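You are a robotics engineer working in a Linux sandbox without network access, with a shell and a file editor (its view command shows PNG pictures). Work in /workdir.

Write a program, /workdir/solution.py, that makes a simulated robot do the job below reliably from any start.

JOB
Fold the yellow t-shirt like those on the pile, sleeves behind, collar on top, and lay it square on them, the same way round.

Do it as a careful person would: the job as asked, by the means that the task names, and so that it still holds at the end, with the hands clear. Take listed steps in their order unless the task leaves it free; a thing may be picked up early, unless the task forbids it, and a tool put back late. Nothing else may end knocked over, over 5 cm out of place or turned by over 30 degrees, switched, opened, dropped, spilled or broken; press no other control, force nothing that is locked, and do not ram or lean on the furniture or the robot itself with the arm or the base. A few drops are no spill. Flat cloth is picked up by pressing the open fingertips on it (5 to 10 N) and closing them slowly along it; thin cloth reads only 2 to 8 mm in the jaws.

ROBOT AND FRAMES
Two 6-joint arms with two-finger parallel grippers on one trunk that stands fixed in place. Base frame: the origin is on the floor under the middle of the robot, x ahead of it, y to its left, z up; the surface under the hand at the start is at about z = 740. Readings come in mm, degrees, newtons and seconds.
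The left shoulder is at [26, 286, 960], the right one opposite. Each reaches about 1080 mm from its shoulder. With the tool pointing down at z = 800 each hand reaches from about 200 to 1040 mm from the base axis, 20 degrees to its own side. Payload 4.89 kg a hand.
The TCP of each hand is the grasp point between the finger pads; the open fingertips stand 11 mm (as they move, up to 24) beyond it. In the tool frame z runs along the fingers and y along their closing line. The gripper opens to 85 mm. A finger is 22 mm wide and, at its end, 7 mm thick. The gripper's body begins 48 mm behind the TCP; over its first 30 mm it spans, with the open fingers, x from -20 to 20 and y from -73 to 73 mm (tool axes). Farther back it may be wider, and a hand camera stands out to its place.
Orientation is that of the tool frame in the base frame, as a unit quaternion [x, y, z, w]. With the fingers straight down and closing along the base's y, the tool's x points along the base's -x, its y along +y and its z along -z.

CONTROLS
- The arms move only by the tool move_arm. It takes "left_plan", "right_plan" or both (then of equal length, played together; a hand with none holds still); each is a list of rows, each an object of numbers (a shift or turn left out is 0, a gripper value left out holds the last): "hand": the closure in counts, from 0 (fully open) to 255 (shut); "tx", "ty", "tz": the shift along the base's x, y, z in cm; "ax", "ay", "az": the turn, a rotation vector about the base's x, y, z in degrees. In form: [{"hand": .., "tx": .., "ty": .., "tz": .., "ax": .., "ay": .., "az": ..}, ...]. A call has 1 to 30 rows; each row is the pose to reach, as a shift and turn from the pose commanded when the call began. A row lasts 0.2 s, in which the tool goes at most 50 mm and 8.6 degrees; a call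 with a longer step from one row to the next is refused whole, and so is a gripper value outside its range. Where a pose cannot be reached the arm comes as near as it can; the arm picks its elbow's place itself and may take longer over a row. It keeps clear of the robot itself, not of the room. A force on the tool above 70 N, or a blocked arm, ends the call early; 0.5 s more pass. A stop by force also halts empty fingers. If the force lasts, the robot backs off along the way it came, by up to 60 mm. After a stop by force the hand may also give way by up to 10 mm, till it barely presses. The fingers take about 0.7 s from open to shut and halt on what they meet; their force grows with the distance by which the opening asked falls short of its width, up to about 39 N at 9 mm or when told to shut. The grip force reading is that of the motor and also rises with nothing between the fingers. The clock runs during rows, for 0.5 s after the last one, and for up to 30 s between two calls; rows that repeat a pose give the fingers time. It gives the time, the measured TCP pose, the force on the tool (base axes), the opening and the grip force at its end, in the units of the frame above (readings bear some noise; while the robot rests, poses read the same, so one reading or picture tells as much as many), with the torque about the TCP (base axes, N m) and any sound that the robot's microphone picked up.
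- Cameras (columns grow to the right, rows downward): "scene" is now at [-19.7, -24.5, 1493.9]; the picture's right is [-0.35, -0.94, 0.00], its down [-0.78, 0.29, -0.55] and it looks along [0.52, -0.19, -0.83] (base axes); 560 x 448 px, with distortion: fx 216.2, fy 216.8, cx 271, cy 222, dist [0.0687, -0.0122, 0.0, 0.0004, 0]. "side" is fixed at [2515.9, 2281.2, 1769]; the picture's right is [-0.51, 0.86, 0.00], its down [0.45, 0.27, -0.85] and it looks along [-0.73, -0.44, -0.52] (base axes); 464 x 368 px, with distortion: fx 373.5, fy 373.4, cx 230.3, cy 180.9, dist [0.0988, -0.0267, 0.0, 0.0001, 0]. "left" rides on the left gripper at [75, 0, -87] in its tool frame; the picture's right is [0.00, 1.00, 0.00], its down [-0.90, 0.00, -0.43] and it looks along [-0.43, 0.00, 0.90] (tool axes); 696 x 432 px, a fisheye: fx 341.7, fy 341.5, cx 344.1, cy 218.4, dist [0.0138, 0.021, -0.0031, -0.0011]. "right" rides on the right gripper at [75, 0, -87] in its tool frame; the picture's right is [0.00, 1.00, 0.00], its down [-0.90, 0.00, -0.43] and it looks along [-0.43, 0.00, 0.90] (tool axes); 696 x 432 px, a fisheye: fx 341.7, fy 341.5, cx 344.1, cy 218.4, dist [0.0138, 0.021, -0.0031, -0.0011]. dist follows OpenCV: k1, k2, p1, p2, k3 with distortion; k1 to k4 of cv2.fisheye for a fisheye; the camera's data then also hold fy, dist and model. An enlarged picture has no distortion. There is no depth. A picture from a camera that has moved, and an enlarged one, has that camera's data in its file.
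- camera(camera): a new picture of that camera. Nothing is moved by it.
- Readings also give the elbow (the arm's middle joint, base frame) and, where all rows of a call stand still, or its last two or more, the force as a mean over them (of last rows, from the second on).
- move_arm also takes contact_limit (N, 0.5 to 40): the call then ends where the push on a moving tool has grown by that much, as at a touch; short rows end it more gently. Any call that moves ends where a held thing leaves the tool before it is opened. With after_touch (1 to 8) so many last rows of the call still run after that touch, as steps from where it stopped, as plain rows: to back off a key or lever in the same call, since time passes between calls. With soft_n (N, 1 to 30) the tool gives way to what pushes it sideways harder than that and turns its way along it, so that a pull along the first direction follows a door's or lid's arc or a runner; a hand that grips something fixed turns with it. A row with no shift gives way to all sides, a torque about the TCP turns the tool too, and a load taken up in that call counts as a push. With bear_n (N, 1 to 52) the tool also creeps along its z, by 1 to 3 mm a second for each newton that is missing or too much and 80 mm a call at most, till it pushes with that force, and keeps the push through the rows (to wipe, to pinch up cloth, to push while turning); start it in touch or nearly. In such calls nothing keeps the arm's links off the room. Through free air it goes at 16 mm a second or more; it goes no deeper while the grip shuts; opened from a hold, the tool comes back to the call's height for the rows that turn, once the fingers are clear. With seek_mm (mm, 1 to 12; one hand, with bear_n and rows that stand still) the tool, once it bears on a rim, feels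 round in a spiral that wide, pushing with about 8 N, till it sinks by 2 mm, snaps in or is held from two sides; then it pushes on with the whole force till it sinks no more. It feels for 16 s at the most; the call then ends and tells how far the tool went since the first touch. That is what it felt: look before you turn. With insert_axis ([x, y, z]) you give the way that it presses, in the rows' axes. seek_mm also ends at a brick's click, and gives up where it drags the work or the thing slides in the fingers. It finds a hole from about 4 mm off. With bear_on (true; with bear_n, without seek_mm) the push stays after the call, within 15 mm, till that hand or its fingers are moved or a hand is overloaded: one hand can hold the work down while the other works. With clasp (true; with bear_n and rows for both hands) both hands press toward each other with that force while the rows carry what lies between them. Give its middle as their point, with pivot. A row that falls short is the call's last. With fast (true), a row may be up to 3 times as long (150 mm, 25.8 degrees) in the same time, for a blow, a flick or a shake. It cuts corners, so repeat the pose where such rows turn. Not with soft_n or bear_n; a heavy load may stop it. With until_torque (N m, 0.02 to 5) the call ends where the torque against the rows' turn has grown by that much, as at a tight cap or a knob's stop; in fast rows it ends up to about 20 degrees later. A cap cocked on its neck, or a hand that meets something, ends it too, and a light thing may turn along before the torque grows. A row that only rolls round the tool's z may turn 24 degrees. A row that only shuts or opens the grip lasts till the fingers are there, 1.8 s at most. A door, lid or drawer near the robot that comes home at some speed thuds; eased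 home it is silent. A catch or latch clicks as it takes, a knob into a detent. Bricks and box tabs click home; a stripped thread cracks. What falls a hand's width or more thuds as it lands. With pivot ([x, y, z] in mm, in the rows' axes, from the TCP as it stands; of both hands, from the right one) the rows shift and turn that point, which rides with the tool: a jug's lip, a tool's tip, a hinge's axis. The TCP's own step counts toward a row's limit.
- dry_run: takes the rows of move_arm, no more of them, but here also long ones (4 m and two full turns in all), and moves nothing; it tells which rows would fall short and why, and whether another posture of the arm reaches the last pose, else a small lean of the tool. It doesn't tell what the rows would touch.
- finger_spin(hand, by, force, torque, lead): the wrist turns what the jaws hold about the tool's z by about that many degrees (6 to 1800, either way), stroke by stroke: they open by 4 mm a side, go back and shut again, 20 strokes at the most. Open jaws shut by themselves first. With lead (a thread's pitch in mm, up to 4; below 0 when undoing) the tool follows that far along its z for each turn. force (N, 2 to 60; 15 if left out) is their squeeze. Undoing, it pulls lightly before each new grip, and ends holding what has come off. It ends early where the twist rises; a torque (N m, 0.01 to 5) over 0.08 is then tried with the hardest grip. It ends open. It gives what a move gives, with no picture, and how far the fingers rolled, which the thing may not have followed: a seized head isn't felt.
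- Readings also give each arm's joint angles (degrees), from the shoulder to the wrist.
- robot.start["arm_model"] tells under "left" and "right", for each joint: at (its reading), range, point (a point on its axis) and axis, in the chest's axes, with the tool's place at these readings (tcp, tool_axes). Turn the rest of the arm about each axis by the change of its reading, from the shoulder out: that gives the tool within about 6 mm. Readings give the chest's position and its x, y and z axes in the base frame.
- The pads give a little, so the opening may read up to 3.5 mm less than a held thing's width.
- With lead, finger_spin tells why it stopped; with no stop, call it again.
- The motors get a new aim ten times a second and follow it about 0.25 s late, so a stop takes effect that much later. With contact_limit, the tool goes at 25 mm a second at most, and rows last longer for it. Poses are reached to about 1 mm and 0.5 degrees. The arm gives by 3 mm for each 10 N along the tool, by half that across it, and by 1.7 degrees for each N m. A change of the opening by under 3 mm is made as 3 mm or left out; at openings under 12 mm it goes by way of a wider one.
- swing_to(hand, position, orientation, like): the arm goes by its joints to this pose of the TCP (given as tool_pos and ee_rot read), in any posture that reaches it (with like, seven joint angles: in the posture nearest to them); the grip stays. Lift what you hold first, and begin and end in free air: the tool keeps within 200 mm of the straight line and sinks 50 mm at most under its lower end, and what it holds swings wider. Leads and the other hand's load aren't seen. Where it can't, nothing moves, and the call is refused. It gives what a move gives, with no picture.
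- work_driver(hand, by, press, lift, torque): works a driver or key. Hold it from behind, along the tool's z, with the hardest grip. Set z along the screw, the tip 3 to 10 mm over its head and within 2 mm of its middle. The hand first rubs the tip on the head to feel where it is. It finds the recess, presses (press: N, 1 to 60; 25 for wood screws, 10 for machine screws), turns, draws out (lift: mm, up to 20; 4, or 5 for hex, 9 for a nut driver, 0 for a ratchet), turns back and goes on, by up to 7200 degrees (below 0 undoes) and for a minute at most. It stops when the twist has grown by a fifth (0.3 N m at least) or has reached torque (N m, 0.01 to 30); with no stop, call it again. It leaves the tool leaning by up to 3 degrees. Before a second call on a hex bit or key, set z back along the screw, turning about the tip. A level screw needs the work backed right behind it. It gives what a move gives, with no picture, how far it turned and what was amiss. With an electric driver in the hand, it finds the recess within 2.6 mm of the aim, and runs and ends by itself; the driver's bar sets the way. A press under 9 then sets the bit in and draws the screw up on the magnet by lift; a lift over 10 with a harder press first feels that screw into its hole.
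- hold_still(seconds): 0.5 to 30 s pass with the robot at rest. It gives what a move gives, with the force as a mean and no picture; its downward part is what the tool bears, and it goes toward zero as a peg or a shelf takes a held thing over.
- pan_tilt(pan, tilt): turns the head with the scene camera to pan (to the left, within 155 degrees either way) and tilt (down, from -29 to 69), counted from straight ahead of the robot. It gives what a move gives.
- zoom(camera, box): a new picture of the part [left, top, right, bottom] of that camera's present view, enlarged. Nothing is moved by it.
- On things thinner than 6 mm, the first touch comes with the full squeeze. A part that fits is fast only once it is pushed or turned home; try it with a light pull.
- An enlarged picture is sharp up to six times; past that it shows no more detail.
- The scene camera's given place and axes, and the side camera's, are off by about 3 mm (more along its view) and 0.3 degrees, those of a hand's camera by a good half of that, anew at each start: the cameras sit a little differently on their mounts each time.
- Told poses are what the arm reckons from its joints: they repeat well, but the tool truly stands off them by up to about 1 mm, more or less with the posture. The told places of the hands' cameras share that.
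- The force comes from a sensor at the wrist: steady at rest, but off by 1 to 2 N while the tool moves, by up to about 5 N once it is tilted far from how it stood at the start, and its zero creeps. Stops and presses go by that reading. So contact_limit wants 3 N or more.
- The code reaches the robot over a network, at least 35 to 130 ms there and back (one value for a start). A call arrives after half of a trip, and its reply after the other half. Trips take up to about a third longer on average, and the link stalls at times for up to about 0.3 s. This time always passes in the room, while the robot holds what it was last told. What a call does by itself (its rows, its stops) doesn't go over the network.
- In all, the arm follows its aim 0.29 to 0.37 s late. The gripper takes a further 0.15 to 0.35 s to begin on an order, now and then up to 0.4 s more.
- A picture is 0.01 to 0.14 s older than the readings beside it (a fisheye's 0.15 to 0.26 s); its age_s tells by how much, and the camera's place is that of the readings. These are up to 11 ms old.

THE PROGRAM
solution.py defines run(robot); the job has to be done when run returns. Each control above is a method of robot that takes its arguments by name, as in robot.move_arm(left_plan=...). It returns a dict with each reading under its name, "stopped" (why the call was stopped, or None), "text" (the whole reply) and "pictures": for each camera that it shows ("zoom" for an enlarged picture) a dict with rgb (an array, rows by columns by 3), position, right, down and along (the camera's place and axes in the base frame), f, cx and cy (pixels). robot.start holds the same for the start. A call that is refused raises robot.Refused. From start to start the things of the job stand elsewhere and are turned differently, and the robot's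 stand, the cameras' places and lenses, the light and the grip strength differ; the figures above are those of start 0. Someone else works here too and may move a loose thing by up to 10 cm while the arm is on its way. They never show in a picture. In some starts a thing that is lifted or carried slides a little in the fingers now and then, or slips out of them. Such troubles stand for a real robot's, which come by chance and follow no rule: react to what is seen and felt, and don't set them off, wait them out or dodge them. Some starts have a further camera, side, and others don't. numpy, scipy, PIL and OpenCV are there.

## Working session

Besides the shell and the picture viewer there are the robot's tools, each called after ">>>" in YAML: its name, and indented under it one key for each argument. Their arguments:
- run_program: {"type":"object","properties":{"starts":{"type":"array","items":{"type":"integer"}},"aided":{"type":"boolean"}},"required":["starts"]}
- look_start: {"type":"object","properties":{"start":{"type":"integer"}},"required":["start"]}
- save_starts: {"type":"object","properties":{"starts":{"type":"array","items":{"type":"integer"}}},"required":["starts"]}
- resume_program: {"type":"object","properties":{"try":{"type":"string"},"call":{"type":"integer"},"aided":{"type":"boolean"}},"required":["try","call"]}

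Start 0 reads:
clock: 0.0
left_tool_pos: [537.6, 158.6, 1052.1]
left_ee_rot: [-0.001, 1.0, 0.0, 0.0]
left_force: [0.0, 0.0, 0.0]
left_wrist_torque: [0.0, 0.0, 0.0]
left_grip_width: 85.1
left_gripper_force: 0.1
left_joint angles: [14.4, 6.2, 0.0, 96.9, 103.1, 90.0, 14.5]
left_elbow: [103.0, 402.1, 1383.0]
right_tool_pos: [656.1, -421.2, 1039.0]
right_ee_rot: [-0.001, 1.0, 0.0, -0.001]
right_force: [0.0, 0.0, 0.0]
right_wrist_torque: [0.0, 0.0, 0.0]
right_grip_width: 85.1
right_gripper_force: 0.1
right_joint angles: [-13.1, 13.6, 0.0, 89.9, 103.5, 90.0, -13.2]
right_elbow: [159.0, -435.9, 1373.0]
chest position: [0.0, -0.0, 960.0]
chest axes: [[1.0, 0.0, 0.0], [0.0, 1.0, 0.0], [0.0, 0.0, 1.0]]
head pan, tilt: [-20.3, 56.4]
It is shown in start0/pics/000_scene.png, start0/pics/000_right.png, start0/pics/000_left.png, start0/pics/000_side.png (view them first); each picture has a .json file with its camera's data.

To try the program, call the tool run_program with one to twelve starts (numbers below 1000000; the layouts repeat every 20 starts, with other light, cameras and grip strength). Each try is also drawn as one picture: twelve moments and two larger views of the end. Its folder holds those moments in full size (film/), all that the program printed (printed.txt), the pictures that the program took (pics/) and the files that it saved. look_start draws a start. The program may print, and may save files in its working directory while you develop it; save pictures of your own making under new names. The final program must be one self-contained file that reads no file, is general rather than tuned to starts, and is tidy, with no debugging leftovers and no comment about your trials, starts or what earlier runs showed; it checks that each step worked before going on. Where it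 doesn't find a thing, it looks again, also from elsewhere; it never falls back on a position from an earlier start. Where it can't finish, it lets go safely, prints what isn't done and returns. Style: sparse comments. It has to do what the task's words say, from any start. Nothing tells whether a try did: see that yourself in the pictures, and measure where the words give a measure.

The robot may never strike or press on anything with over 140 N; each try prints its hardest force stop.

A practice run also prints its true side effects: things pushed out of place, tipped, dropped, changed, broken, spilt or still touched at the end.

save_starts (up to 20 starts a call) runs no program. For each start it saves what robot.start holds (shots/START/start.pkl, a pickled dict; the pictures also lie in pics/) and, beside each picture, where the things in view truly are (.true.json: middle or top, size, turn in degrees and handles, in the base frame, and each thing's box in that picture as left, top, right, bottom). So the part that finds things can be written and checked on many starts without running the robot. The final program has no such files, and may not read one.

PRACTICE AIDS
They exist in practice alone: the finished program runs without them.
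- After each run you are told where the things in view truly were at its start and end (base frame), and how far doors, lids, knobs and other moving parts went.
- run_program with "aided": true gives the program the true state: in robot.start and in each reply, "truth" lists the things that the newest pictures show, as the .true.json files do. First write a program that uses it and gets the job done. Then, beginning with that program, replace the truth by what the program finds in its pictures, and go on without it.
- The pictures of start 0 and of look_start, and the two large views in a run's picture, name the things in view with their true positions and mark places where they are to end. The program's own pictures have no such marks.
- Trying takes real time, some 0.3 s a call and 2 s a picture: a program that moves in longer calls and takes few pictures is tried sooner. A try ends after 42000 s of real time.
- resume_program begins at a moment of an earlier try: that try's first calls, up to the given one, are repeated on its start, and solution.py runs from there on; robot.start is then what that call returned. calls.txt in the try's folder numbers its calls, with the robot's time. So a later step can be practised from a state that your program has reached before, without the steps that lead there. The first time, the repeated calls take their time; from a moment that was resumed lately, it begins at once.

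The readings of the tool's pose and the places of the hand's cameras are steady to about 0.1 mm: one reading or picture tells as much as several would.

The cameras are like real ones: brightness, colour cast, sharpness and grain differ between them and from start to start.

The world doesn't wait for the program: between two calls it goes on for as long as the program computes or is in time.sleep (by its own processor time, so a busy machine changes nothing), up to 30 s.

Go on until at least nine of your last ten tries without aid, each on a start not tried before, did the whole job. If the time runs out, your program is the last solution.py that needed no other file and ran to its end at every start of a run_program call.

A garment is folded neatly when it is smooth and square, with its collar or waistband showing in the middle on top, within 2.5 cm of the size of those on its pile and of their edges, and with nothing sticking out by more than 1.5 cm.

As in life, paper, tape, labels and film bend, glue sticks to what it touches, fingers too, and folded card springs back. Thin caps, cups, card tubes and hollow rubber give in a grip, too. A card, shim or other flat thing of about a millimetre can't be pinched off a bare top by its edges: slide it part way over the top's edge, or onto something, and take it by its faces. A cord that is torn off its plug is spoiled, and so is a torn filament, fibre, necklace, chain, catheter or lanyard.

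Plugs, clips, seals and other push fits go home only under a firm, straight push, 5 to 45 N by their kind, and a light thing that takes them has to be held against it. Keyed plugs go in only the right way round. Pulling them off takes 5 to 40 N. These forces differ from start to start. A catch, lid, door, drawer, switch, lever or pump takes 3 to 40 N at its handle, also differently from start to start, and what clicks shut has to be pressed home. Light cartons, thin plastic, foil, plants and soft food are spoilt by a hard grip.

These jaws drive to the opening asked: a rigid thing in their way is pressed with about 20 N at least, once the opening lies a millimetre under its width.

```bash
cd /workdir; ls -laR . | head -50; cat start0/pics/*.json; nproc; free -g; python3 -c "import cv2, scipy, numpy; print(cv2.__version__, scipy.__version__, numpy.__version__)"
```

```text
.:
total 16
drwxr-xr-x  4 agent agent 4096 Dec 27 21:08 .
drwxr-xr-x 22 root  root  4096 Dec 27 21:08 ..
drwxr-xr-x  2 agent agent 4096 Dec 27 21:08 pics
drwxr-xr-x  3 agent agent 4096 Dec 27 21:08 start0

./pics:
total 8
drwxr-xr-x 2 agent agent 4096 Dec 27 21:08 .
drwxr-xr-x 4 agent agent 4096 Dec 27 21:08 ..

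./start0:
total 12
drwxr-xr-x 3 agent agent 4096 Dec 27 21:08 .
drwxr-xr-x 4 agent agent 4096 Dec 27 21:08 ..
drwxr-xr-x 2 agent agent 4096 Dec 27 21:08 pics

./start0/pics:
total 1564
drwxr-xr-x 2 agent agent   4096 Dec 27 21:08 .
drwxr-xr-x 3 agent agent   4096 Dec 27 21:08 ..
-rw-r--r-- 1 agent agent    268 Jan  1  1970 000_left.json
-rw-r--r-- 1 agent agent 413808 Jan  1  1970 000_left.png
-rw-r--r-- 1 agent agent    270 Jan  1  1970 000_right.json
-rw-r--r-- 1 agent agent 446289 Jan  1  1970 000_right.png
-rw-r--r-- 1 agent agent    271 Jan  1  1970 000_scene.json
-rw-r--r-- 1 agent agent 381035 Jan  1  1970 000_scene.png
-rw-r--r-- 1 agent agent    273 Jan  1  1970 000_side.json
-rw-r--r-- 1 agent agent 323916 Jan  1  1970 000_side.png
{"position": [462.1, 157.1, 1138.9], "right": [-0.002, 1.0, 0.0011], "down": [0.9028, 0.0013, 0.4299], "along": [0.4299, 0.0018, -0.9028], "f": 341.7, "cx": 344.1, "cy": 218.4, "fy": 341.5, "dist": [0.0138, 0.021, -0.0031, -0.0011], "model": "fisheye", "age_s": 0.175}{"position": [580.6, -421.5, 1126.3], "right": [-0.0022, 1.0, 0.0018], "down": [0.9034, 0.0012, 0.4289], "along": [0.4289, 0.0025, -0.9034], "f": 341.7, "cx": 344.1, "cy": 218.4, "fy": 341.5, "dist": [0.0138, 0.021, -0.0031, -0.0011], "model": "fisheye", "age_s": 0.239}{"position": [-19.7, -24.5, 1493.9], "right": [-0.3472, -0.9378, 0.0], "down": [-0.7807, 0.2891, -0.554], "along": [0.5195, -0.1923, -0.8325], "f": 216.2, "cx": 271.0, "cy": 222.0, "fy": 216.8, "dist": [0.0687, -0.0122, 0.0, 0.0004, 0], "model": "radial", "age_s": 0.032}{"position": [2515.9, 2281.2, 1769.0], "right": [-0.5117, 0.8592, 0.0], "down": [0.4491, 0.2675, -0.8525], "along": [-0.7324, -0.4362, -0.5228], "f": 373.5, "cx": 230.3, "cy": 180.9, "fy": 373.4, "dist": [0.0988, -0.0267, 0.0, 0.0001, 0], "model":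 "radial", "age_s": 0.042}2
               total        used        free      shared  buff/cache   available
Mem:               3           0           3           0           0           3
Swap:              0           0           0
4.12.0 1.16.1 2.3.5
```

View /workdir/start0/pics/000_scene.png

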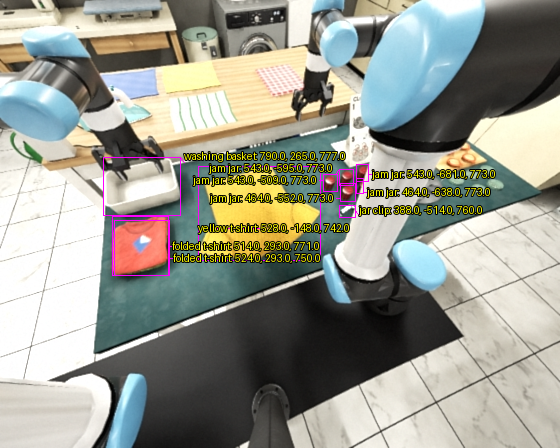

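View /workdir/start0/pics/000_right.png

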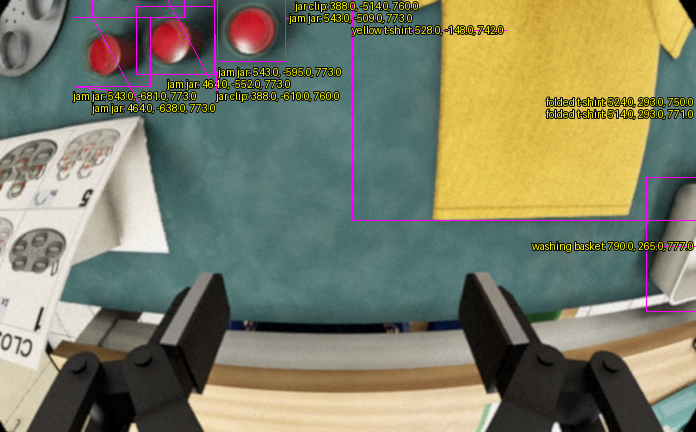

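View /workdir/start0/pics/000_left.png

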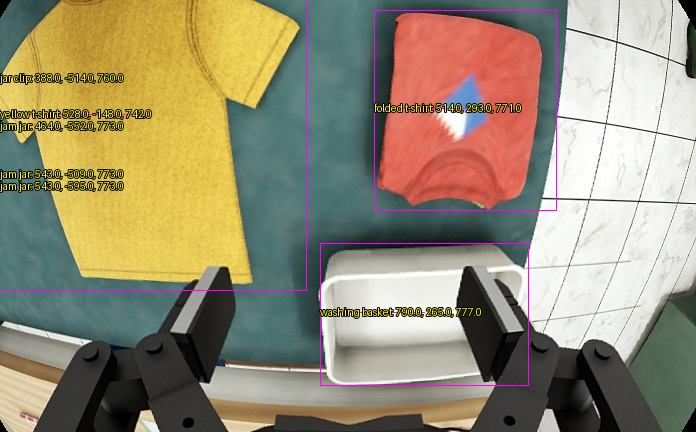

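View /workdir/start0/pics/000_side.png

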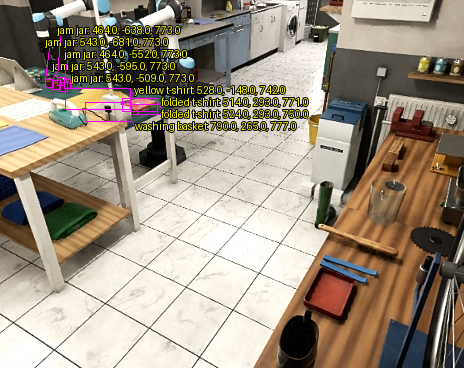

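>>> save_starts:
  starts: [0,1,2,3,4,5,6,7,8,9,10,11,12,13,14,15,16,17,18,19]

```text
shots/0: start.pkl, pics/000_scene.true.json, pics/000_right.true.json, pics/000_left.true.json, pics/000_side.true.json
shots/1: start.pkl, pics/000_scene.true.json, pics/000_right.true.json, pics/000_left.true.json, pics/000_side.true.json
shots/2: start.pkl, pics/000_scene.true.json, pics/000_right.true.json, pics/000_left.true.json, pics/000_side.true.json
shots/3: start.pkl, pics/000_scene.true.json, pics/000_right.true.json, pics/000_left.true.json, pics/000_side.true.json
shots/4: start.pkl, pics/000_scene.true.json, pics/000_right.true.json, pics/000_left.true.json, pics/000_side.true.json
shots/5: start.pkl, pics/000_scene.true.json, pics/000_right.true.json, pics/000_left.true.json, pics/000_side.true.json
shots/6: start.pkl, pics/000_scene.true.json, pics/000_right.true.json, pics/000_left.true.json, pics/000_side.true.json
shots/7: start.pkl, pics/000_scene.true.json, pics/000_right.true.json, pics/000_left.true.json, pics/000_side.true.json
shots/8: start.pkl, pics/000_scene.true.json, pics/000_right.true.json, pics/000_left.true.json, pics/000_side.true.json
shots/9: start.pkl, pics/000_scene.true.json, pics/000_right.true.json, pics/000_left.true.json, pics/000_side.true.json
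shots/10: start.pkl, pics/000_scene.true.json, pics/000_right.true.json, pics/000_left.true.json, pics/000_side.true.json
shots/11: start.pkl, pics/000_scene.true.json, pics/000_right.true.json, pics/000_left.true.json, pics/000_side.true.json
shots/12: start.pkl, pics/000_scene.true.json, pics/000_right.true.json, pics/000_left.true.json, pics/000_side.true.json
shots/13: start.pkl, pics/000_scene.true.json, pics/000_right.true.json, pics/000_left.true.json, pics/000_side.true.json
shots/14: start.pkl, pics/000_scene.true.json, pics/000_right.true.json, pics/000_left.true.json, pics/000_side.true.json
shots/15: start.pkl, pics/000_scene.true.json, pics/000_right.true.json, pics/000_left.true.json, pics/000_side.true.json
shots/16: start.pkl, pics/000_scene.true.json, pics/000_right.true.json, pics/000_left.true.json, pics/000_side.true.json
shots/17: start.pkl, pics/000_scene.true.json, pics/000_right.true.json, pics/000_left.true.json, pics/000_side.true.json
shots/18: start.pkl, pics/000_scene.true.json, pics/000_right.true.json, pics/000_left.true.json, pics/000_side.true.json
shots/19: start.pkl, pics/000_scene.true.json, pics/000_right.true.json, pics/000_left.true.json, pics/000_side.true.json
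```

```bash
cd /workdir; ls shots/0 shots/0/pics; cat shots/0/pics/000_scene.true.json; echo; python3 -c "
import pickle
d=pickle.load(open('shots/0/start.pkl','rb'))
for k,v in d.items():
    if k=='pictures':
        for c,p in v.items(): print(c,{a:(b if a!='rgb' else b.shape) for a,b in p.items()})
    else: print(k,repr(v))
"
```

```text
shots/0:
pics
start.pkl

shots/0/pics:
000_left.json
000_left.png
000_left.true.json
000_right.json
000_right.png
000_right.true.json
000_scene.json
000_scene.png
000_scene.true.json
000_side.json
000_side.png
000_side.true.json
{"time_s": 0.0, "things": [{"name": "yellow t-shirt", "centre": [528.0, -148.0, 742.0], "corners": [[407.0, 101.0, 743.0], [420.0, -403.0, 743.0], [763.0, -309.0, 742.0], [755.0, 24.0, 742.0]], "top_z": 749.0, "own_corners": [[755.0, 24.0, 742.0], [763.0, -309.0, 742.0], [420.0, -403.0, 743.0], [407.0, 101.0, 743.0]], "lies_open": 1.0, "neck": [325.0, -153.0, 742.0], "box": [198, 166, 320, 260]}, {"name": "jam jar", "centre": [543.0, -509.0, 773.0], "size": [56.0, 56.0, 66.0], "yaw": -90.0, "tilt": 0, "foot_top_z": [740.0, 806.0], "box": [323, 174, 337, 191]}, {"name": "folded t-shirt", "centre": [514.0, 293.0, 771.0], "size": [189.0, 229.0, 21.0], "yaw": -93.0, "tilt": 0, "foot_top_z": [761.0, 782.0], "box": [112, 216, 168, 275]}, {"name": "folded t-shirt", "centre": [524.0, 293.0, 750.0], "size": [189.0, 229.0, 21.0], "yaw": -95.0, "tilt": 0, "foot_top_z": [738.0, 762.0], "box": [114, 220, 169, 275]}, {"name": "jam jar", "centre": [543.0, -595.0, 773.0], "size": [56.0, 56.0, 66.0], "yaw": -90.0, "tilt": 0, "foot_top_z": [740.0, 806.0], "box": [339, 169, 353, 185]}, {"name": "jam jar", "centre": [464.0, -552.0, 773.0], "size": [56.0, 56.0, 66.0], "yaw": -90.0, "tilt": 0, "foot_top_z": [740.0, 806.0], "box":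 [340, 183, 355, 201]}, {"name": "jam jar", "centre": [543.0, -681.0, 773.0], "size": [56.0, 56.0, 66.0], "yaw": -90.0, "tilt": 0, "foot_top_z": [740.0, 806.0], "box": [356, 164, 368, 181]}, {"name": "jam jar", "centre": [464.0, -638.0, 773.0], "size": [56.0, 56.0, 66.0], "yaw": -90.0, "tilt": 0, "foot_top_z": [740.0, 806.0], "box": [356, 178, 363, 193]}, {"name": "jar clip", "centre": [388.0, -514.0, 760.0], "size": [64.0, 14.0, 40.0], "yaw": -84.0, "tilt": 0, "foot_top_z": [740.0, 780.0], "box": [339, 205, 355, 217]}, {"name": "washing basket", "centre": [790.0, 265.0, 777.0], "size": [260.0, 200.0, 75.0], "yaw": -88.0, "tilt": 0, "foot_top_z": [740.0, 815.0], "box": [103, 157, 180, 215]}, {"name": "jar clip", "centre": [388.0, -610.0, 760.0], "size": [64.0, 14.0, 40.0], "yaw": -94.0, "tilt": 0, "foot_top_z": [740.0, 780.0]}]}
stopped None
text 'clock: 0.0\nleft_tool_pos: [537.6, 158.6, 1052.1]\nleft_ee_rot: [-0.001, 1.0, 0.0, 0.0]\nleft_force: [0.0, 0.0, 0.0]\nleft_wrist_torque: [0.0, 0.0, 0.0]\nleft_grip_width: 85.1\nleft_gripper_force: 0.1\nleft_joint angles: [14.4, 6.2, 0.0, 96.9, 103.1, 90.0, 14.5]\nleft_elbow: [103.0, 402.1, 1383.0]\nright_tool_pos: [656.1, -421.2, 1039.0]\nright_ee_rot: [-0.001, 1.0, 0.0, -0.001]\nright_force: [0.0, 0.0, 0.0]\nright_wrist_torque: [0.0, 0.0, 0.0]\nright_grip_width: 85.1\nright_gripper_force: 0.1\nright_joint angles: [-13.1, 13.6, 0.0, 89.9, 103.5, 90.0, -13.2]\nright_elbow: [159.0, -435.9, 1373.0]\nchest position: [0.0, -0.0, 960.0]\nchest axes: [[1.0, 0.0, 0.0], [0.0, 1.0, 0.0], [0.0, 0.0, 1.0]]\nhead pan, tilt: [-20.3, 56.4]'
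clock 0.0
left_tool_pos [537.6, 158.6, 1052.1]
left_ee_rot [-0.001, 1.0, 0.0, 0.0]
left_force [0.0, 0.0, 0.0]
left_wrist_torque [0.0, 0.0, 0.0]
left_grip_width 85.1
left_gripper_force 0.1
left_joint angles [14.4, 6.2, 0.0, 96.9, 103.1, 90.0, 14.5]
left_elbow [103.0, 402.1, 1383.0]
right_tool_pos [656.1, -421.2, 1039.0]
right_ee_rot [-0.001, 1.0, 0.0, -0.001]
right_force [0.0, 0.0, 0.0]
right_wrist_torque [0.0, 0.0, 0.0]
right_grip_width 85.1
right_gripper_force 0.1
right_joint angles [-13.1, 13.6, 0.0, 89.9, 103.5, 90.0, -13.2]
right_elbow [159.0, -435.9, 1373.0]
chest position [0.0, -0.0, 960.0]
chest axes [[1.0, 0.0, 0.0], [0.0, 1.0, 0.0], [0.0, 0.0, 1.0]]
head pan, tilt [-20.3, 56.4]
scene {'position': array([ -19.7,  -24.5, 1493.9]), 'right': array([-0.3472, -0.9378,  0.    ]), 'down': array([-0.7807,  0.2891, -0.554 ]), 'along': array([ 0.5195, -0.1923, -0.8325]), 'f': 216.2, 'cx': 271.0, 'cy': 222.0, 'fy': 216.8, 'dist': array([ 0.0687, -0.0122,  0.    ,  0.0004,  0.    ]), 'model': 'radial', 'age_s': 0.032, 'rgb': (448, 560, 3)}
right {'position': array([ 580.6, -421.5, 1126.3]), 'right': array([-0.0022,  1.    ,  0.0018]), 'down': array([0.9034, 0.0012, 0.4289]), 'along': array([ 0.4289,  0.0025, -0.9034]), 'f': 341.7, 'cx': 344.1, 'cy': 218.4, 'fy': 341.5, 'dist': array([ 0.0138,  0.021 , -0.0031, -0.0011]), 'model': 'fisheye', 'age_s': 0.239, 'rgb': (432, 696, 3)}
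left {'position': array([ 462.1,  157.1, 1138.9]), 'right': array([-0.002 ,  1.    ,  0.0011]), 'down': array([0.9028, 0.0013, 0.4299]), 'along': array([ 0.4299,  0.0018, -0.9028]), 'f': 341.7, 'cx': 344.1, 'cy': 218.4, 'fy': 341.5, 'dist': array([ 0.0138,  0.021 , -0.0031, -0.0011]), 'model': 'fisheye', 'age_s': 0.175, 'rgb': (432, 696, 3)}
side {'position': array([2515.9, 2281.2, 1769. ]), 'right': array([-0.5117,  0.8592,  0.    ]), 'down': array([ 0.4491,  0.2675, -0.8525]), 'along': array([-0.7324, -0.4362, -0.5228]), 'f': 373.5, 'cx': 230.3, 'cy': 180.9, 'fy': 373.4, 'dist': array([ 0.0988, -0.0267,  0.    ,  0.0001,  0.    ]), 'model': 'radial', 'age_s': 0.042, 'rgb': (368, 464, 3)}
arm_model {'left': {'at': [14.43, 6.19, 0.0, 96.87, 103.07, 89.98, 14.48], 'range': [[-170.0, 170.0], [-95.0, 112.0], [0.0, 0.0], [2.0, 164.0], [-66.0, 273.0], [-170.0, 170.0], [-175.0, 175.0]], 'point': [[60.0, 420.0, 0.0], [25.6, 286.3, 0.0], [25.6, 286.3, 0.0], [102.6, 401.8, 422.5], [472.4, 306.7, 333.9], [440.8, 183.7, 333.9], [537.7, 158.7, 233.9]], 'axis': [[0.0, 0.0, -1.0], [0.2492, 0.9685, 0.0], [0.0, 0.0, 0.0], [0.2492, 0.9685, 0.0], [-0.2492, -0.9685, 0.0], [0.9685, -0.2492, 0.0002], [-0.0001, 0.0003, 1.0]], 'slides': [False, False, False, False, False, False, False], 'tcp': [537.7, 158.7, 91.9], 'tool_axes': [[-1.0, -0.0009, -0.0001], [-0.0009, 1.0, -0.0003], [0.0001, -0.0003, -1.0]]}, 'right': {'at': [-13.1, 13.62, 0.0, 89.95, 103.51, 90.01, -13.17], 'range': [[-170.0, 170.0], [-95.0, 112.0], [0.0, 0.0], [2.0, 164.0], [-66.0, 273.0], [-170.0, 170.0], [-175.0, 175.0]], 'point': [[60.0, -420.0, 0.0], [91.3, -285.6, 0.0], [91.3, -285.6, 0.0], [159.1, -435.9, 413.0], [530.2, -522.2, 321.1], [559.0, -398.6, 321.1], [656.3, -421.2, 221.0]], 'axis': [[0.0, 0.0, 1.0], [0.2267, 0.974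, 0.0], [0.0, 0.0, 0.0], [0.2267, 0.974, 0.0], [-0.2267, -0.974, 0.0], [-0.974, 0.2267, 0.0011], [-0.0011, 0.0001, -1.0]], 'slides': [False, False, False, False, False, False, False], 'tcp': [656.2, -421.2, 78.9], 'tool_axes': [[-1.0, -0.0012, 0.0011], [-0.0012, 1.0, 0.0001], [-0.0011, 0.0001, -1.0]]}}
```

```bash
cd /workdir; mkdir -p v; cat > mont.py <<'E'
import cv2,sys,numpy as np
def mont(files,cols,out,scale=1.0,labels=None):
    ims=[cv2.imread(f) if isinstance(f,str) else f for f in files]
    ims=[cv2.resize(i,None,fx=scale,fy=scale,interpolation=cv2.INTER_AREA) for i in ims]
    h=max(i.shape[0] for i in ims);w=max(i.shape[1] for i in ims)
    rows=(len(ims)+cols-1)//cols
    M=np.zeros((rows*h,cols*w,3),np.uint8)
    for k,i in enumerate(ims):
        r,c=divmod(k,cols)
        M[r*h:r*h+i.shape[0],c*w:c*w+i.shape[1]]=i
        if labels: cv2.putText(M,str(labels[k]),(c*w+4,r*h+18),0,0.6,(255,0,255),2)
    cv2.imwrite(out,M)
if __name__=='__main__':
    out,cols,scale=sys.argv[1],int(sys.argv[2]),float(sys.argv[3])
    mont(sys.argv[4:],cols,out,scale,[f.split('/')[-1][:-4] for f in sys.argv[4:]])
E
python3 -c "
from mont import mont
mont([f'shots/{i}/pics/000_scene.png' for i in range(0,12)],4,'v/a.png',0.9,list(range(12)))
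mont([f'shots/{i}/pics/000_scene.png' for i in range(12,20)],4,'v/b.png',0.9,list(range(12,20)))
"
```

```text
(no output)
```

View /workdir/v/a.png

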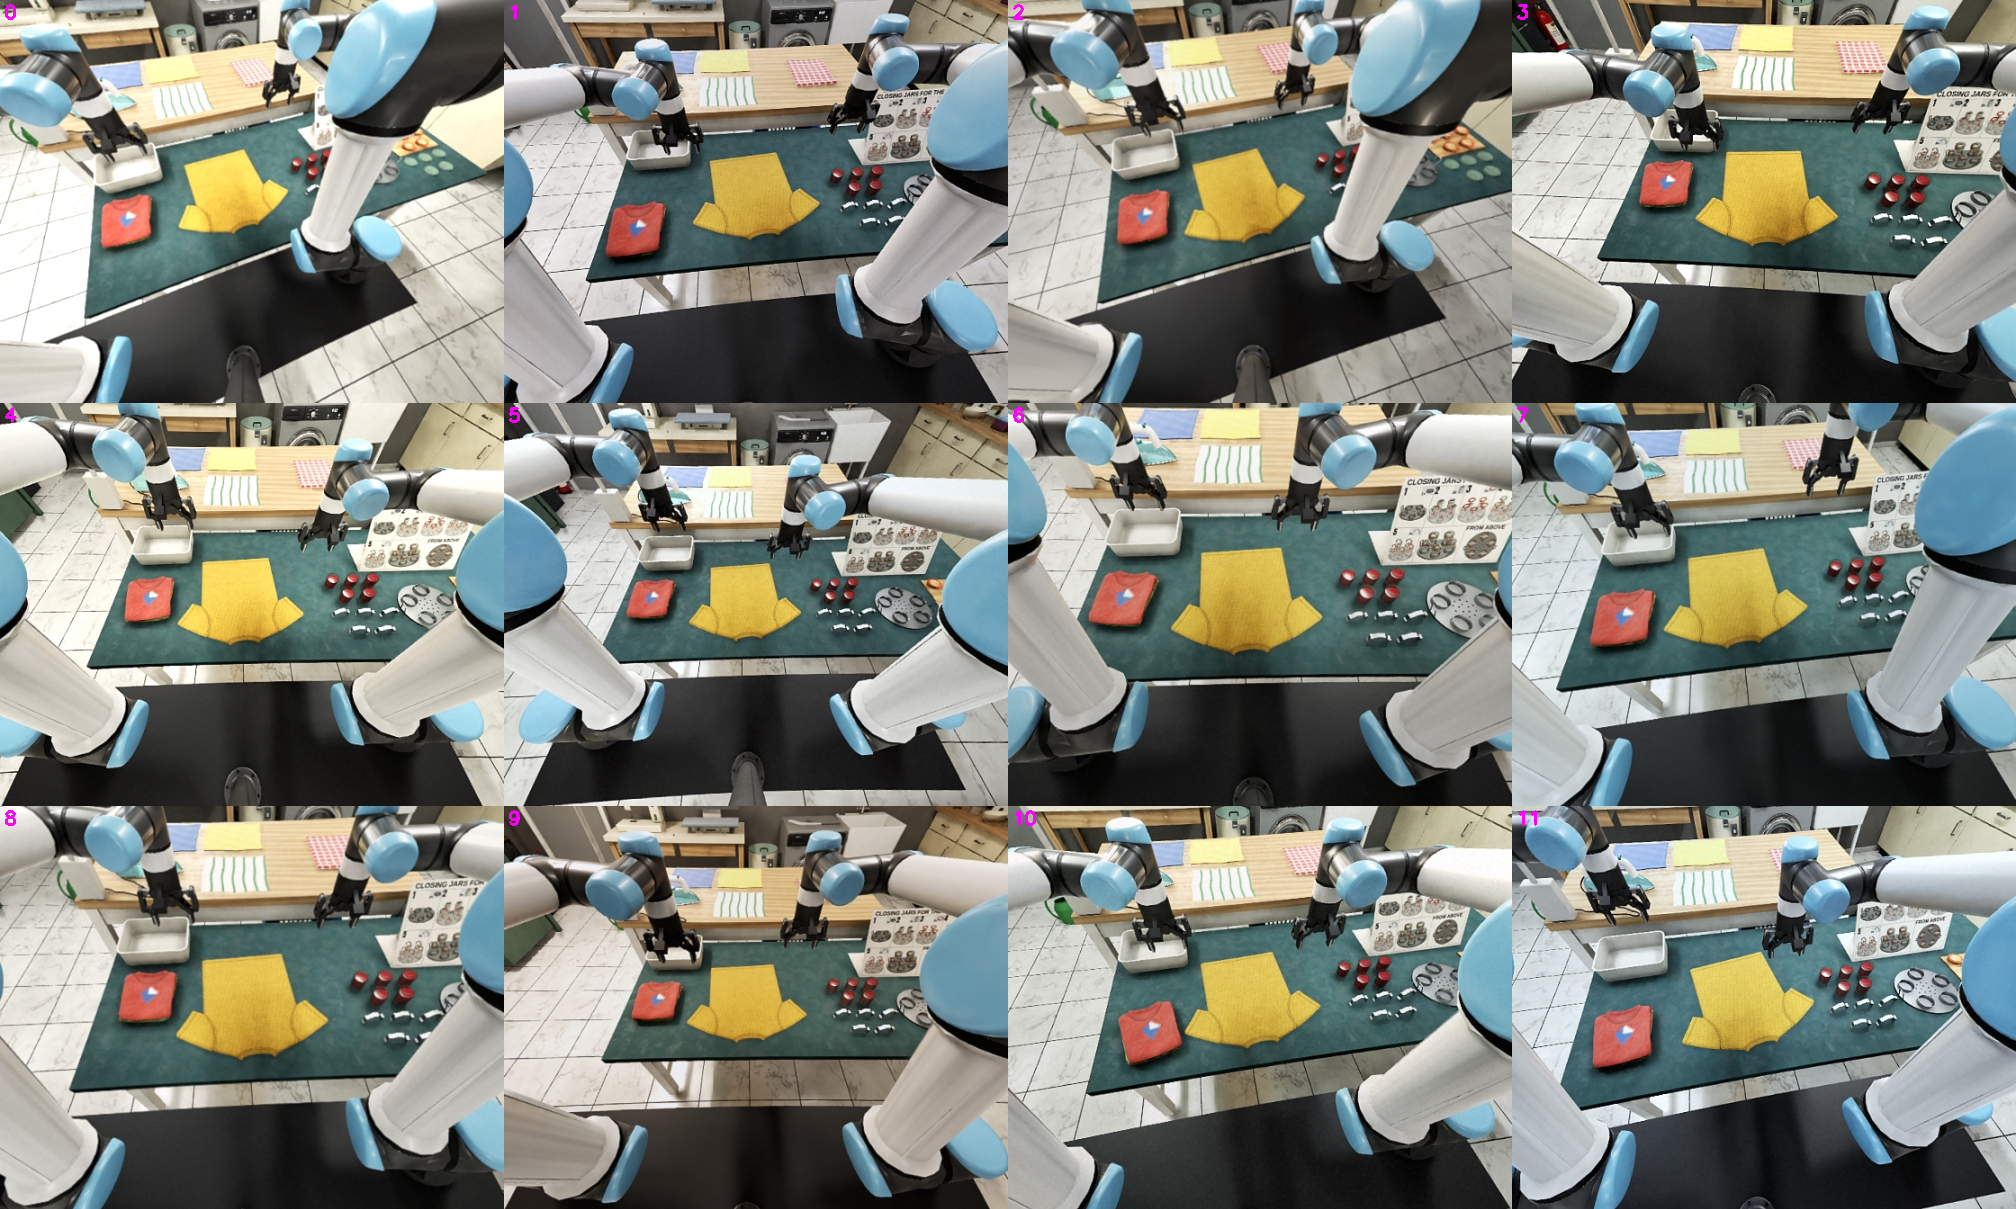

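View /workdir/v/b.png

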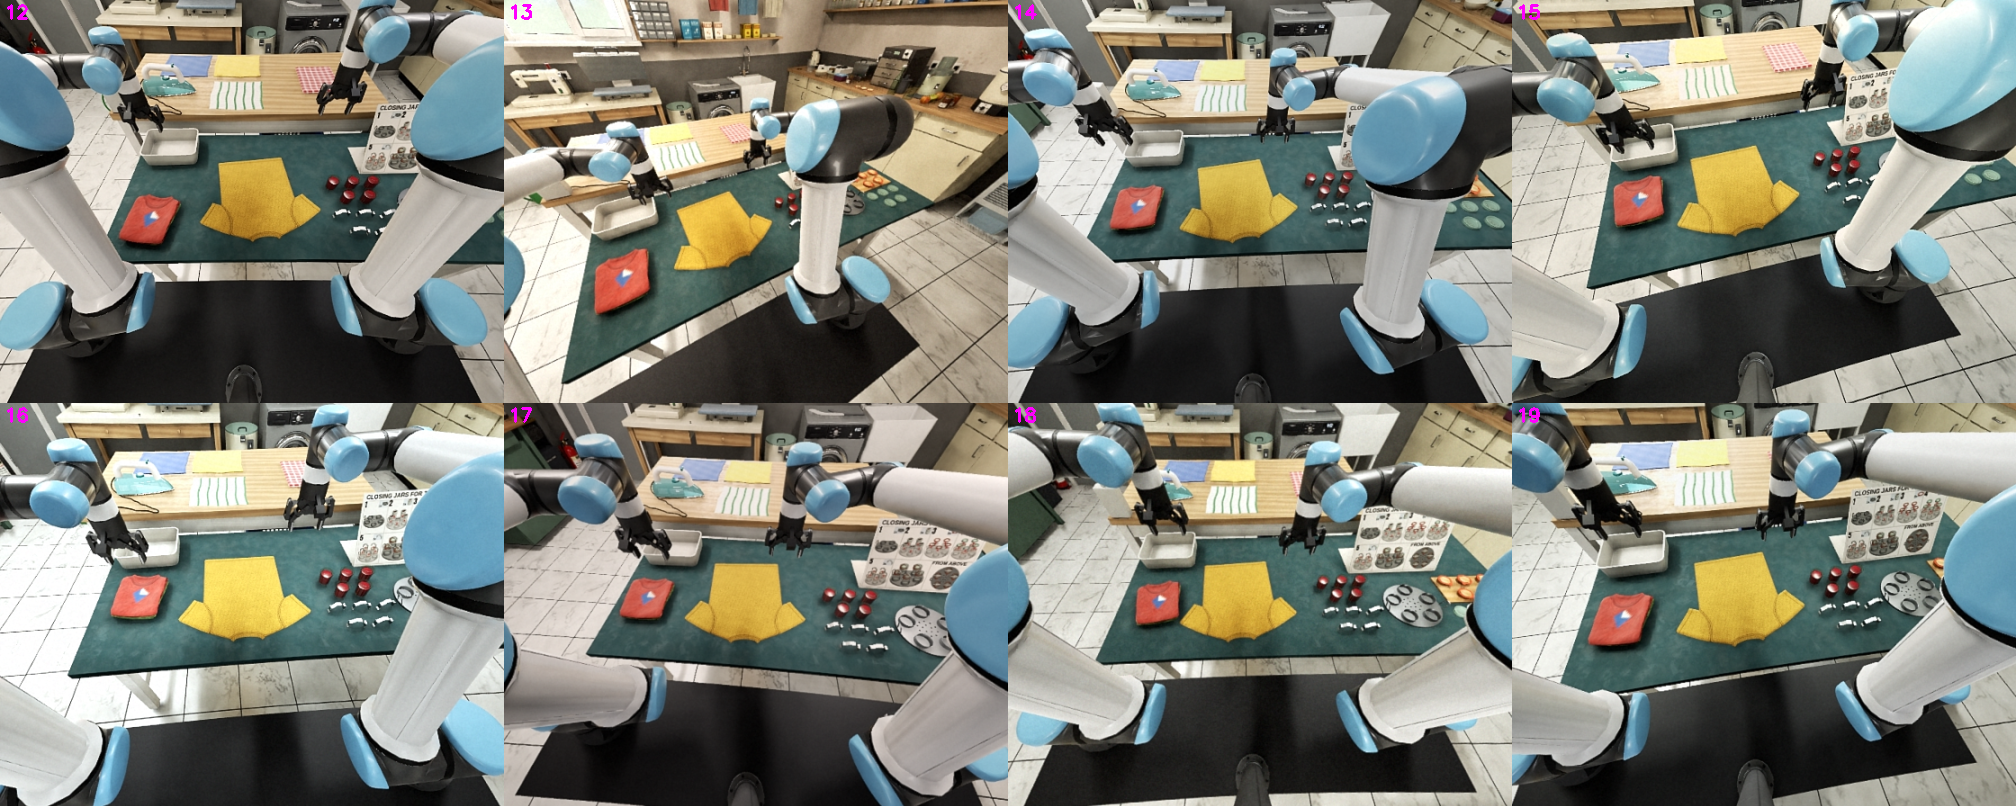

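```bash
cd /workdir; python3 -c "
import json,pickle,numpy as np
for i in range(20):
    d=pickle.load(open(f'shots/{i}/start.pkl','rb'))
    T={}
    t=json.load(open(f'shots/{i}/pics/000_scene.true.json'))['things']
    print(i,list(d['pictures']),d['left_tool_pos'],d['right_tool_pos'],d['chest position'],d['pictures']['scene']['position'],d['pictures']['scene']['f'])
    for x in t:
        if 'yellow' in x['name']:
            c=np.array(x['own_corners']);print('   Y',x['centre'],x['neck'],c[:,:2].tolist(),'hem',round(np.linalg.norm(c[0]-c[1])),'ang',round(np.degrees(np.arctan2(*(c[0]-c[1])[:2])),1),'len',round(np.linalg.norm((c[0]+c[1])/2-x['neck'])))
        if 'folded' in x['name'] or 'basket' in x['name']: print('   ',x['name'],x['centre'],x['size'],x['yaw'],x['foot_top_z'])
    print('    jars',max(x['centre'][1] for x in t if 'jar' in x['name']))
"
```

```text
0 ['scene', 'right', 'left', 'side'] [537.6, 158.6, 1052.1] [656.1, -421.2, 1039.0] [0.0, -0.0, 960.0] [ -19.7  -24.5 1493.9] 216.2
   Y [528.0, -148.0, 742.0] [325.0, -153.0, 742.0] [[755.0, 24.0], [763.0, -309.0], [420.0, -403.0], [407.0, 101.0]] hem 333 ang -1.4 len 434
    folded t-shirt [514.0, 293.0, 771.0] [189.0, 229.0, 21.0] -93.0 [761.0, 782.0]
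    folded t-shirt [524.0, 293.0, 750.0] [189.0, 229.0, 21.0] -95.0 [738.0, 762.0]
    washing basket [790.0, 265.0, 777.0] [260.0, 200.0, 75.0] -88.0 [740.0, 815.0]
    jars -509.0
1 ['scene', 'right', 'left', 'side'] [600.4, 148.5, 1000.6] [621.1, -405.6, 1023.6] [0.0, 0.0, 960.1] [ -11.5   -7.5 1499.2] 253.3
   Y [609.0, -91.0, 742.0] [407.0, -109.0, 742.0] [[825.0, 96.0], [854.0, -236.0], [517.0, -352.0], [472.0, 151.0]] hem 333 ang -5.0 len 434
    folded t-shirt [470.0, 354.0, 771.0] [189.0, 229.0, 21.0] -87.0 [761.0, 782.0]
    folded t-shirt [481.0, 359.0, 750.0] [189.0, 229.0, 21.0] -90.0 [738.0, 762.0]
    washing basket [890.0, 315.0, 777.0] [260.0, 200.0, 75.0] -88.0 [740.0, 815.0]
    jars -459.0
2 ['scene', 'right', 'left', 'side'] [551.2, 100.6, 1069.9] [663.8, -366.1, 1002.0] [-0.1, -0.1, 960.0] [ -19.3  -18.4 1492.3] 229.5
   Y [484.0, -100.0, 742.0] [282.0, -114.0, 742.0] [[703.0, 82.0], [727.0, -250.0], [387.0, -360.0], [352.0, 143.0]] hem 333 ang -4.1 len 434
    folded t-shirt [473.0, 288.0, 771.0] [189.0, 229.0, 21.0] -92.0 [761.0, 782.0]
    folded t-shirt [483.0, 289.0, 750.0] [189.0, 229.0, 21.0] -95.0 [738.0, 762.0]
    washing basket [790.0, 265.0, 777.0] [260.0, 200.0, 75.0] -88.0 [740.0, 815.0]
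    jars -509.0
3 ['scene', 'right', 'left', 'side'] [522.0, 205.0, 992.1] [621.3, -323.6, 990.8] [0.1, -0.2, 960.0] [ -14.8    3.9 1494.7] 261.8
   Y [534.0, 0.0, 742.0] [332.0, -14.0, 742.0] [[753.0, 182.0], [777.0, -150.0], [437.0, -260.0], [402.0, 243.0]] hem 333 ang -4.1 len 434
    folded t-shirt [556.0, 387.0, 771.0] [189.0, 229.0, 21.0] -82.0 [761.0, 782.0]
    folded t-shirt [567.0, 397.0, 750.0] [189.0, 229.0, 21.0] -85.0 [738.0, 762.0]
    washing basket [840.0, 365.0, 777.0] [260.0, 200.0, 75.0] -88.0 [740.0, 815.0]
    jars -409.0
4 ['scene', 'right', 'left', 'side'] [588.6, 202.7, 1064.0] [560.5, -273.5, 993.3] [0.0, 0.2, 960.0] [ -14.6   -1.9 1494.9] 234.6
   Y [534.0, 0.0, 742.0] [332.0, -15.0, 742.0] [[753.0, 182.0], [777.0, -150.0], [437.0, -260.0], [402.0, 243.0]] hem 333 ang -4.1 len 434
    folded t-shirt [528.0, 377.0, 771.0] [189.0, 229.0, 21.0] -82.0 [761.0, 782.0]
    folded t-shirt [540.0, 387.0, 750.0] [189.0, 229.0, 21.0] -85.0 [738.0, 762.0]
    washing basket [840.0, 365.0, 777.0] [260.0, 200.0, 75.0] -88.0 [740.0, 815.0]
    jars -409.0
5 ['scene', 'right', 'left', 'side'] [628.7, 268.8, 1069.8] [537.5, -159.3, 1010.5] [0.1, 0.0, 960.1] [ -14.    -2.  1495.5] 209.0
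   Y [540.0, 2.0, 742.0] [338.0, -14.0, 742.0] [[758.0, 185.0], [783.0, -147.0], [444.0, -259.0], [407.0, 245.0]] hem 333 ang -4.3 len 434
    folded t-shirt [546.0, 440.0, 771.0] [189.0, 229.0, 21.0] -88.0 [761.0, 782.0]
    folded t-shirt [556.0, 444.0, 750.0] [189.0, 229.0, 21.0] -91.0 [738.0, 762.0]
    washing basket [840.0, 415.0, 777.0] [260.0, 200.0, 75.0] -88.0 [740.0, 815.0]
    jars -359.0
6 ['scene', 'right', 'left', 'side'] [671.8, 318.8, 989.1] [543.5, -137.8, 1012.7] [-0.1, 0.1, 960.1] [ -16.6   -1.7 1492.5] 273.4
   Y [487.0, 15.0, 742.0] [285.0, 2.0, 742.0] [[707.0, 196.0], [729.0, -137.0], [389.0, -245.0], [356.0, 259.0]] hem 334 ang -3.8 len 434
    washing basket [790.0, 415.0, 777.0] [260.0, 200.0, 75.0] -88.0 [740.0, 815.0]
    folded t-shirt [484.0, 438.0, 771.0] [189.0, 229.0, 21.0] -94.0 [761.0, 782.0]
    folded t-shirt [494.0, 437.0, 750.0] [189.0, 229.0, 21.0] -97.0 [738.0, 762.0]
    jars -359.0
7 ['scene', 'right', 'left', 'side'] [617.1, 219.4, 1022.8] [673.4, -305.0, 1081.5] [-0.2, 0.1, 960.0] [ -13.2   -8.9 1497.2] 275.3
   Y [584.0, 0.0, 742.0] [382.0, -14.0, 742.0] [[803.0, 182.0], [827.0, -150.0], [487.0, -260.0], [452.0, 244.0]] hem 333 ang -4.1 len 434
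    folded t-shirt [522.0, 381.0, 771.0] [189.0, 229.0, 21.0] -88.0 [761.0, 782.0]
    folded t-shirt [532.0, 386.0, 750.0] [189.0, 229.0, 21.0] -91.0 [738.0, 762.0]
    washing basket [890.0, 365.0, 777.0] [260.0, 200.0, 75.0] -88.0 [740.0, 815.0]
    jars -409.0
8 ['scene', 'right', 'left', 'side'] [598.3, 158.2, 1050.8] [608.7, -306.6, 1013.4] [-0.3, 0.2, 960.0] [ -13.9   -3.3 1495.8] 285.3
   Y [534.0, -50.0, 742.0] [332.0, -65.0, 742.0] [[753.0, 132.0], [777.0, -200.0], [437.0, -310.0], [402.0, 193.0]] hem 333 ang -4.1 len 434
    folded t-shirt [573.0, 309.0, 771.0] [189.0, 229.0, 21.0] -88.0 [761.0, 782.0]
    folded t-shirt [583.0, 314.0, 750.0] [189.0, 229.0, 21.0] -91.0 [738.0, 762.0]
    washing basket [840.0, 315.0, 777.0] [260.0, 200.0, 75.0] -88.0 [740.0, 815.0]
    jars -459.0
9 ['scene', 'right', 'left', 'side'] [521.0, 205.7, 1071.8] [617.1, -192.7, 1048.8] [0.0, 0.1, 960.0] [-1.0000e+01 -1.0000e+00  1.5006e+03] 237.2
   Y [634.0, 0.0, 742.0] [432.0, -15.0, 742.0] [[853.0, 182.0], [877.0, -150.0], [537.0, -260.0], [502.0, 243.0]] hem 333 ang -4.1 len 434
    folded t-shirt [623.0, 394.0, 771.0] [189.0, 229.0, 21.0] -88.0 [761.0, 782.0]
    folded t-shirt [634.0, 399.0, 750.0] [189.0, 229.0, 21.0] -90.0 [738.0, 762.0]
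    jars -409.0
10 ['scene', 'right', 'left', 'side'] [595.3, 135.2, 1018.9] [539.7, -297.4, 1014.8] [0.0, 0.2, 960.0] [ -13.3  -12.5 1497.8] 269.0
   Y [584.0, -100.0, 742.0] [382.0, -115.0, 742.0] [[803.0, 82.0], [827.0, -250.0], [487.0, -360.0], [452.0, 143.0]] hem 333 ang -4.1 len 434
    folded t-shirt [480.0, 262.0, 771.0] [189.0, 229.0, 21.0] -75.0 [761.0, 782.0]
    folded t-shirt [490.0, 274.0, 750.0] [189.0, 229.0, 21.0] -78.0 [738.0, 762.0]
    washing basket [890.0, 265.0, 777.0] [260.0, 200.0, 75.0] -88.0 [740.0, 815.0]
    jars -509.0
11 ['scene', 'right', 'left', 'side'] [683.9, 253.4, 1049.7] [522.3, -202.5, 985.9] [-0.1, -0.0, 959.9] [ -14.1  -12.8 1496.8] 262.7
   Y [555.0, -61.0, 742.0] [355.0, -96.0, 742.0] [[754.0, 143.0], [812.0, -185.0], [486.0, -329.0], [398.0, 167.0]] hem 333 ang -10.0 len 435
    washing basket [840.0, 365.0, 777.0] [260.0, 200.0, 75.0] -88.0 [740.0, 815.0]
    folded t-shirt [465.0, 363.0, 771.0] [189.0, 229.0, 21.0] -84.0 [761.0, 782.0]
    folded t-shirt [477.0, 372.0, 750.0] [189.0, 229.0, 21.0] -86.0 [738.0, 762.0]
    jars -409.0
12 ['scene', 'right', 'left', 'side'] [688.6, 369.7, 992.6] [685.1, -334.0, 1064.0] [0.1, -0.2, 960.1] [-1.3400e+01 -5.0000e-01  1.4963e+03] 225.2
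   Y [544.0, -67.0, 742.0] [343.0, -90.0, 742.0] [[755.0, 126.0], [793.0, -205.0], [459.0, -330.0], [401.0, 171.0]] hem 333 ang -6.5 len 434
    washing basket [840.0, 365.0, 777.0] [260.0, 200.0, 75.0] -88.0 [740.0, 815.0]
    folded t-shirt [422.0, 374.0, 771.0] [189.0, 229.0, 21.0] -98.0 [761.0, 782.0]
    folded t-shirt [432.0, 371.0, 750.0] [189.0, 229.0, 21.0] -100.0 [738.0, 762.0]
    jars -409.0
13 ['scene', 'right', 'left', 'side'] [642.5, 77.0, 990.6] [693.5, -409.3, 993.5] [0.2, -0.1, 960.1] [ -11.5  -34.7 1510.6] 200.9
   Y [589.0, -148.0, 742.0] [387.0, -166.0, 742.0] [[804.0, 40.0], [835.0, -292.0], [498.0, -409.0], [451.0, 93.0]] hem 333 ang -5.3 len 434
    folded t-shirt [499.0, 282.0, 771.0] [189.0, 229.0, 21.0] -88.0 [761.0, 782.0]
    folded t-shirt [510.0, 287.0, 750.0] [189.0, 229.0, 21.0] -90.0 [738.0, 762.0]
    washing basket [840.0, 265.0, 777.0] [260.0, 200.0, 75.0] -88.0 [740.0, 815.0]
    jars -509.0
14 ['scene', 'right', 'left', 'side'] [611.3, 450.7, 1031.9] [679.3, -122.0, 976.2] [0.1, 0.0, 959.8] [ -12.1   -3.3 1497.9] 226.9
   Y [568.0, 45.0, 742.0] [368.0, 11.0, 742.0] [[768.0, 248.0], [824.0, -80.0], [497.0, -223.0], [412.0, 275.0]] hem 333 ang -9.7 len 434
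    folded t-shirt [528.0, 469.0, 771.0] [189.0, 229.0, 21.0] -86.0 [761.0, 782.0]
    folded t-shirt [541.0, 476.0, 750.0] [189.0, 229.0, 21.0] -88.0 [738.0, 762.0]
    washing basket [890.0, 465.0, 777.0] [260.0, 200.0, 75.0] -88.0 [740.0, 815.0]
    jars -309.0
15 ['scene', 'right', 'left', 'side'] [594.5, 253.3, 986.5] [620.6, -395.5, 1030.9] [-0.1, 0.1, 959.9] [ -17.7  -15.7 1493.3] 232.1
   Y [534.0, -50.0, 742.0] [332.0, -65.0, 742.0] [[753.0, 132.0], [777.0, -200.0], [437.0, -310.0], [402.0, 193.0]] hem 333 ang -4.1 len 434
    folded t-shirt [554.0, 338.0, 771.0] [189.0, 229.0, 21.0] -85.0 [761.0, 782.0]
    folded t-shirt [566.0, 346.0, 750.0] [189.0, 229.0, 21.0] -87.0 [738.0, 762.0]
    washing basket [840.0, 315.0, 777.0] [260.0, 200.0, 75.0] -88.0 [740.0, 815.0]
    jars -459.0
16 ['scene', 'right', 'left', 'side'] [572.3, 302.3, 1018.0] [662.1, -258.3, 1044.3] [0.0, -0.0, 959.9] [ -10.1   -5.8 1500.8] 264.7
   Y [645.0, -53.0, 742.0] [442.0, -53.0, 742.0] [[876.0, 114.0], [877.0, -219.0], [531.0, -306.0], [530.0, 199.0]] hem 333 ang -0.2 len 435
    folded t-shirt [659.0, 362.0, 771.0] [189.0, 229.0, 21.0] -94.0 [761.0, 782.0]
    folded t-shirt [669.0, 361.0, 750.0] [189.0, 229.0, 21.0] -97.0 [738.0, 762.0]
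    jars -409.0
17 ['scene', 'right', 'left', 'side'] [479.7, 357.0, 1045.2] [554.9, -78.8, 1026.7] [-0.1, -0.1, 959.9] [ -12.9    6.6 1497.2] 228.1
   Y [559.0, 63.0, 742.0] [357.0, 48.0, 742.0] [[778.0, 245.0], [802.0, -87.0], [462.0, -197.0], [427.0, 306.0]] hem 333 ang -4.1 len 434
    folded t-shirt [516.0, 494.0, 771.0] [189.0, 229.0, 21.0] -87.0 [761.0, 782.0]
    folded t-shirt [527.0, 499.0, 750.0] [189.0, 229.0, 21.0] -90.0 [738.0, 762.0]
    jars -309.0
18 ['scene', 'right', 'left', 'side'] [577.1, 263.0, 1077.9] [530.3, -184.4, 1021.9] [0.0, -0.1, 960.0] [ -14.2   -2.  1495.3] 214.7
   Y [534.0, 50.0, 742.0] [332.0, 35.0, 742.0] [[753.0, 232.0], [777.0, -100.0], [437.0, -210.0], [402.0, 293.0]] hem 333 ang -4.1 len 434
    folded t-shirt [514.0, 406.0, 771.0] [189.0, 229.0, 21.0] -79.0 [761.0, 782.0]
    folded t-shirt [525.0, 419.0, 750.0] [189.0, 229.0, 21.0] -81.0 [738.0, 762.0]
    washing basket [840.0, 415.0, 777.0] [260.0, 200.0, 75.0] -88.0 [740.0, 815.0]
    jars -359.0
19 ['scene', 'right', 'left', 'side'] [558.6, 301.6, 1061.3] [534.5, -169.3, 1025.4] [0.2, 0.2, 960.0] [ -16.7  -10.6 1493.2] 239.2
   Y [513.0, -17.0, 742.0] [311.0, -33.0, 742.0] [[730.0, 168.0], [757.0, -163.0], [419.0, -277.0], [378.0, 226.0]] hem 332 ang -4.7 len 434
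    folded t-shirt [466.0, 426.0, 771.0] [189.0, 229.0, 21.0] -96.0 [761.0, 782.0]
    folded t-shirt [475.0, 423.0, 750.0] [189.0, 229.0, 21.0] -98.0 [738.0, 762.0]
    washing basket [790.0, 415.0, 777.0] [260.0, 200.0, 75.0] -88.0 [740.0, 815.0]
    jars -359.0
```

>>> look_start:
  start: 10

```text
clock: 0.0
left_tool_pos: [595.3, 135.2, 1018.9]
left_ee_rot: [0.0, 1.0, 0.0, 0.0]
left_force: [0.0, 0.0, 0.0]
left_wrist_torque: [0.0, 0.0, 0.0]
left_grip_width: 85.3
left_gripper_force: 0.1
left_joint angles: [15.2, 15.6, 0.0, 90.4, 106.0, 90.0, 15.3]
left_elbow: [169.0, 383.0, 1369.1]
right_tool_pos: [539.7, -297.4, 1014.8]
right_ee_rot: [-0.001, 1.0, 0.0, 0.001]
right_force: [0.0, 0.0, 0.0]
right_wrist_torque: [0.0, 0.0, 0.0]
right_grip_width: 85.3
right_gripper_force: 0.0
right_joint angles: [-1.4, 0.8, 0.0, 108.3, 109.1, 90.0, -1.5]
right_elbow: [66.0, -412.9, 1384.8]
chest position: [0.0, 0.2, 960.0]
chest axes: [[1.0, 0.0, 0.0], [0.0, 1.0, 0.0], [0.0, 0.0, 1.0]]
head pan, tilt: [-9.7, 53.3]
pictures: runs/002_start10/pics/000_scene.png, runs/002_start10/pics/000_right.png, runs/002_start10/pics/000_left.png, runs/002_start10/pics/000_side.png
```

View /workdir/runs/002_start10/pics/000_left.png

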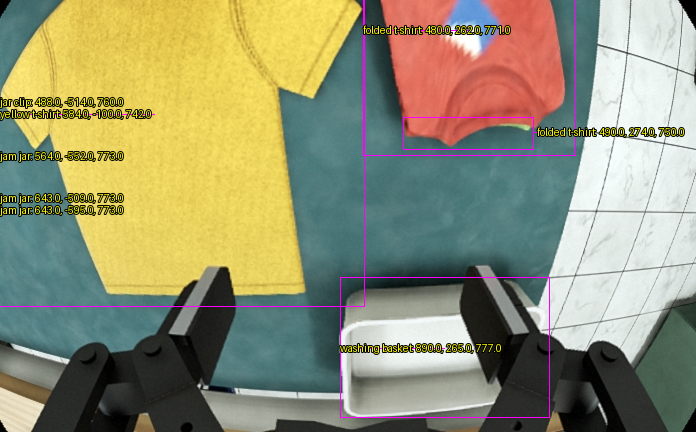

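```bash
cd /workdir; python3 -c "
from mont import mont
mont([f'shots/{i}/pics/000_left.png' for i in [3,6,12,14,17,19]],3,'v/a.png',1.0,[3,6,12,14,17,19])
"
```

```text
(no output)
```

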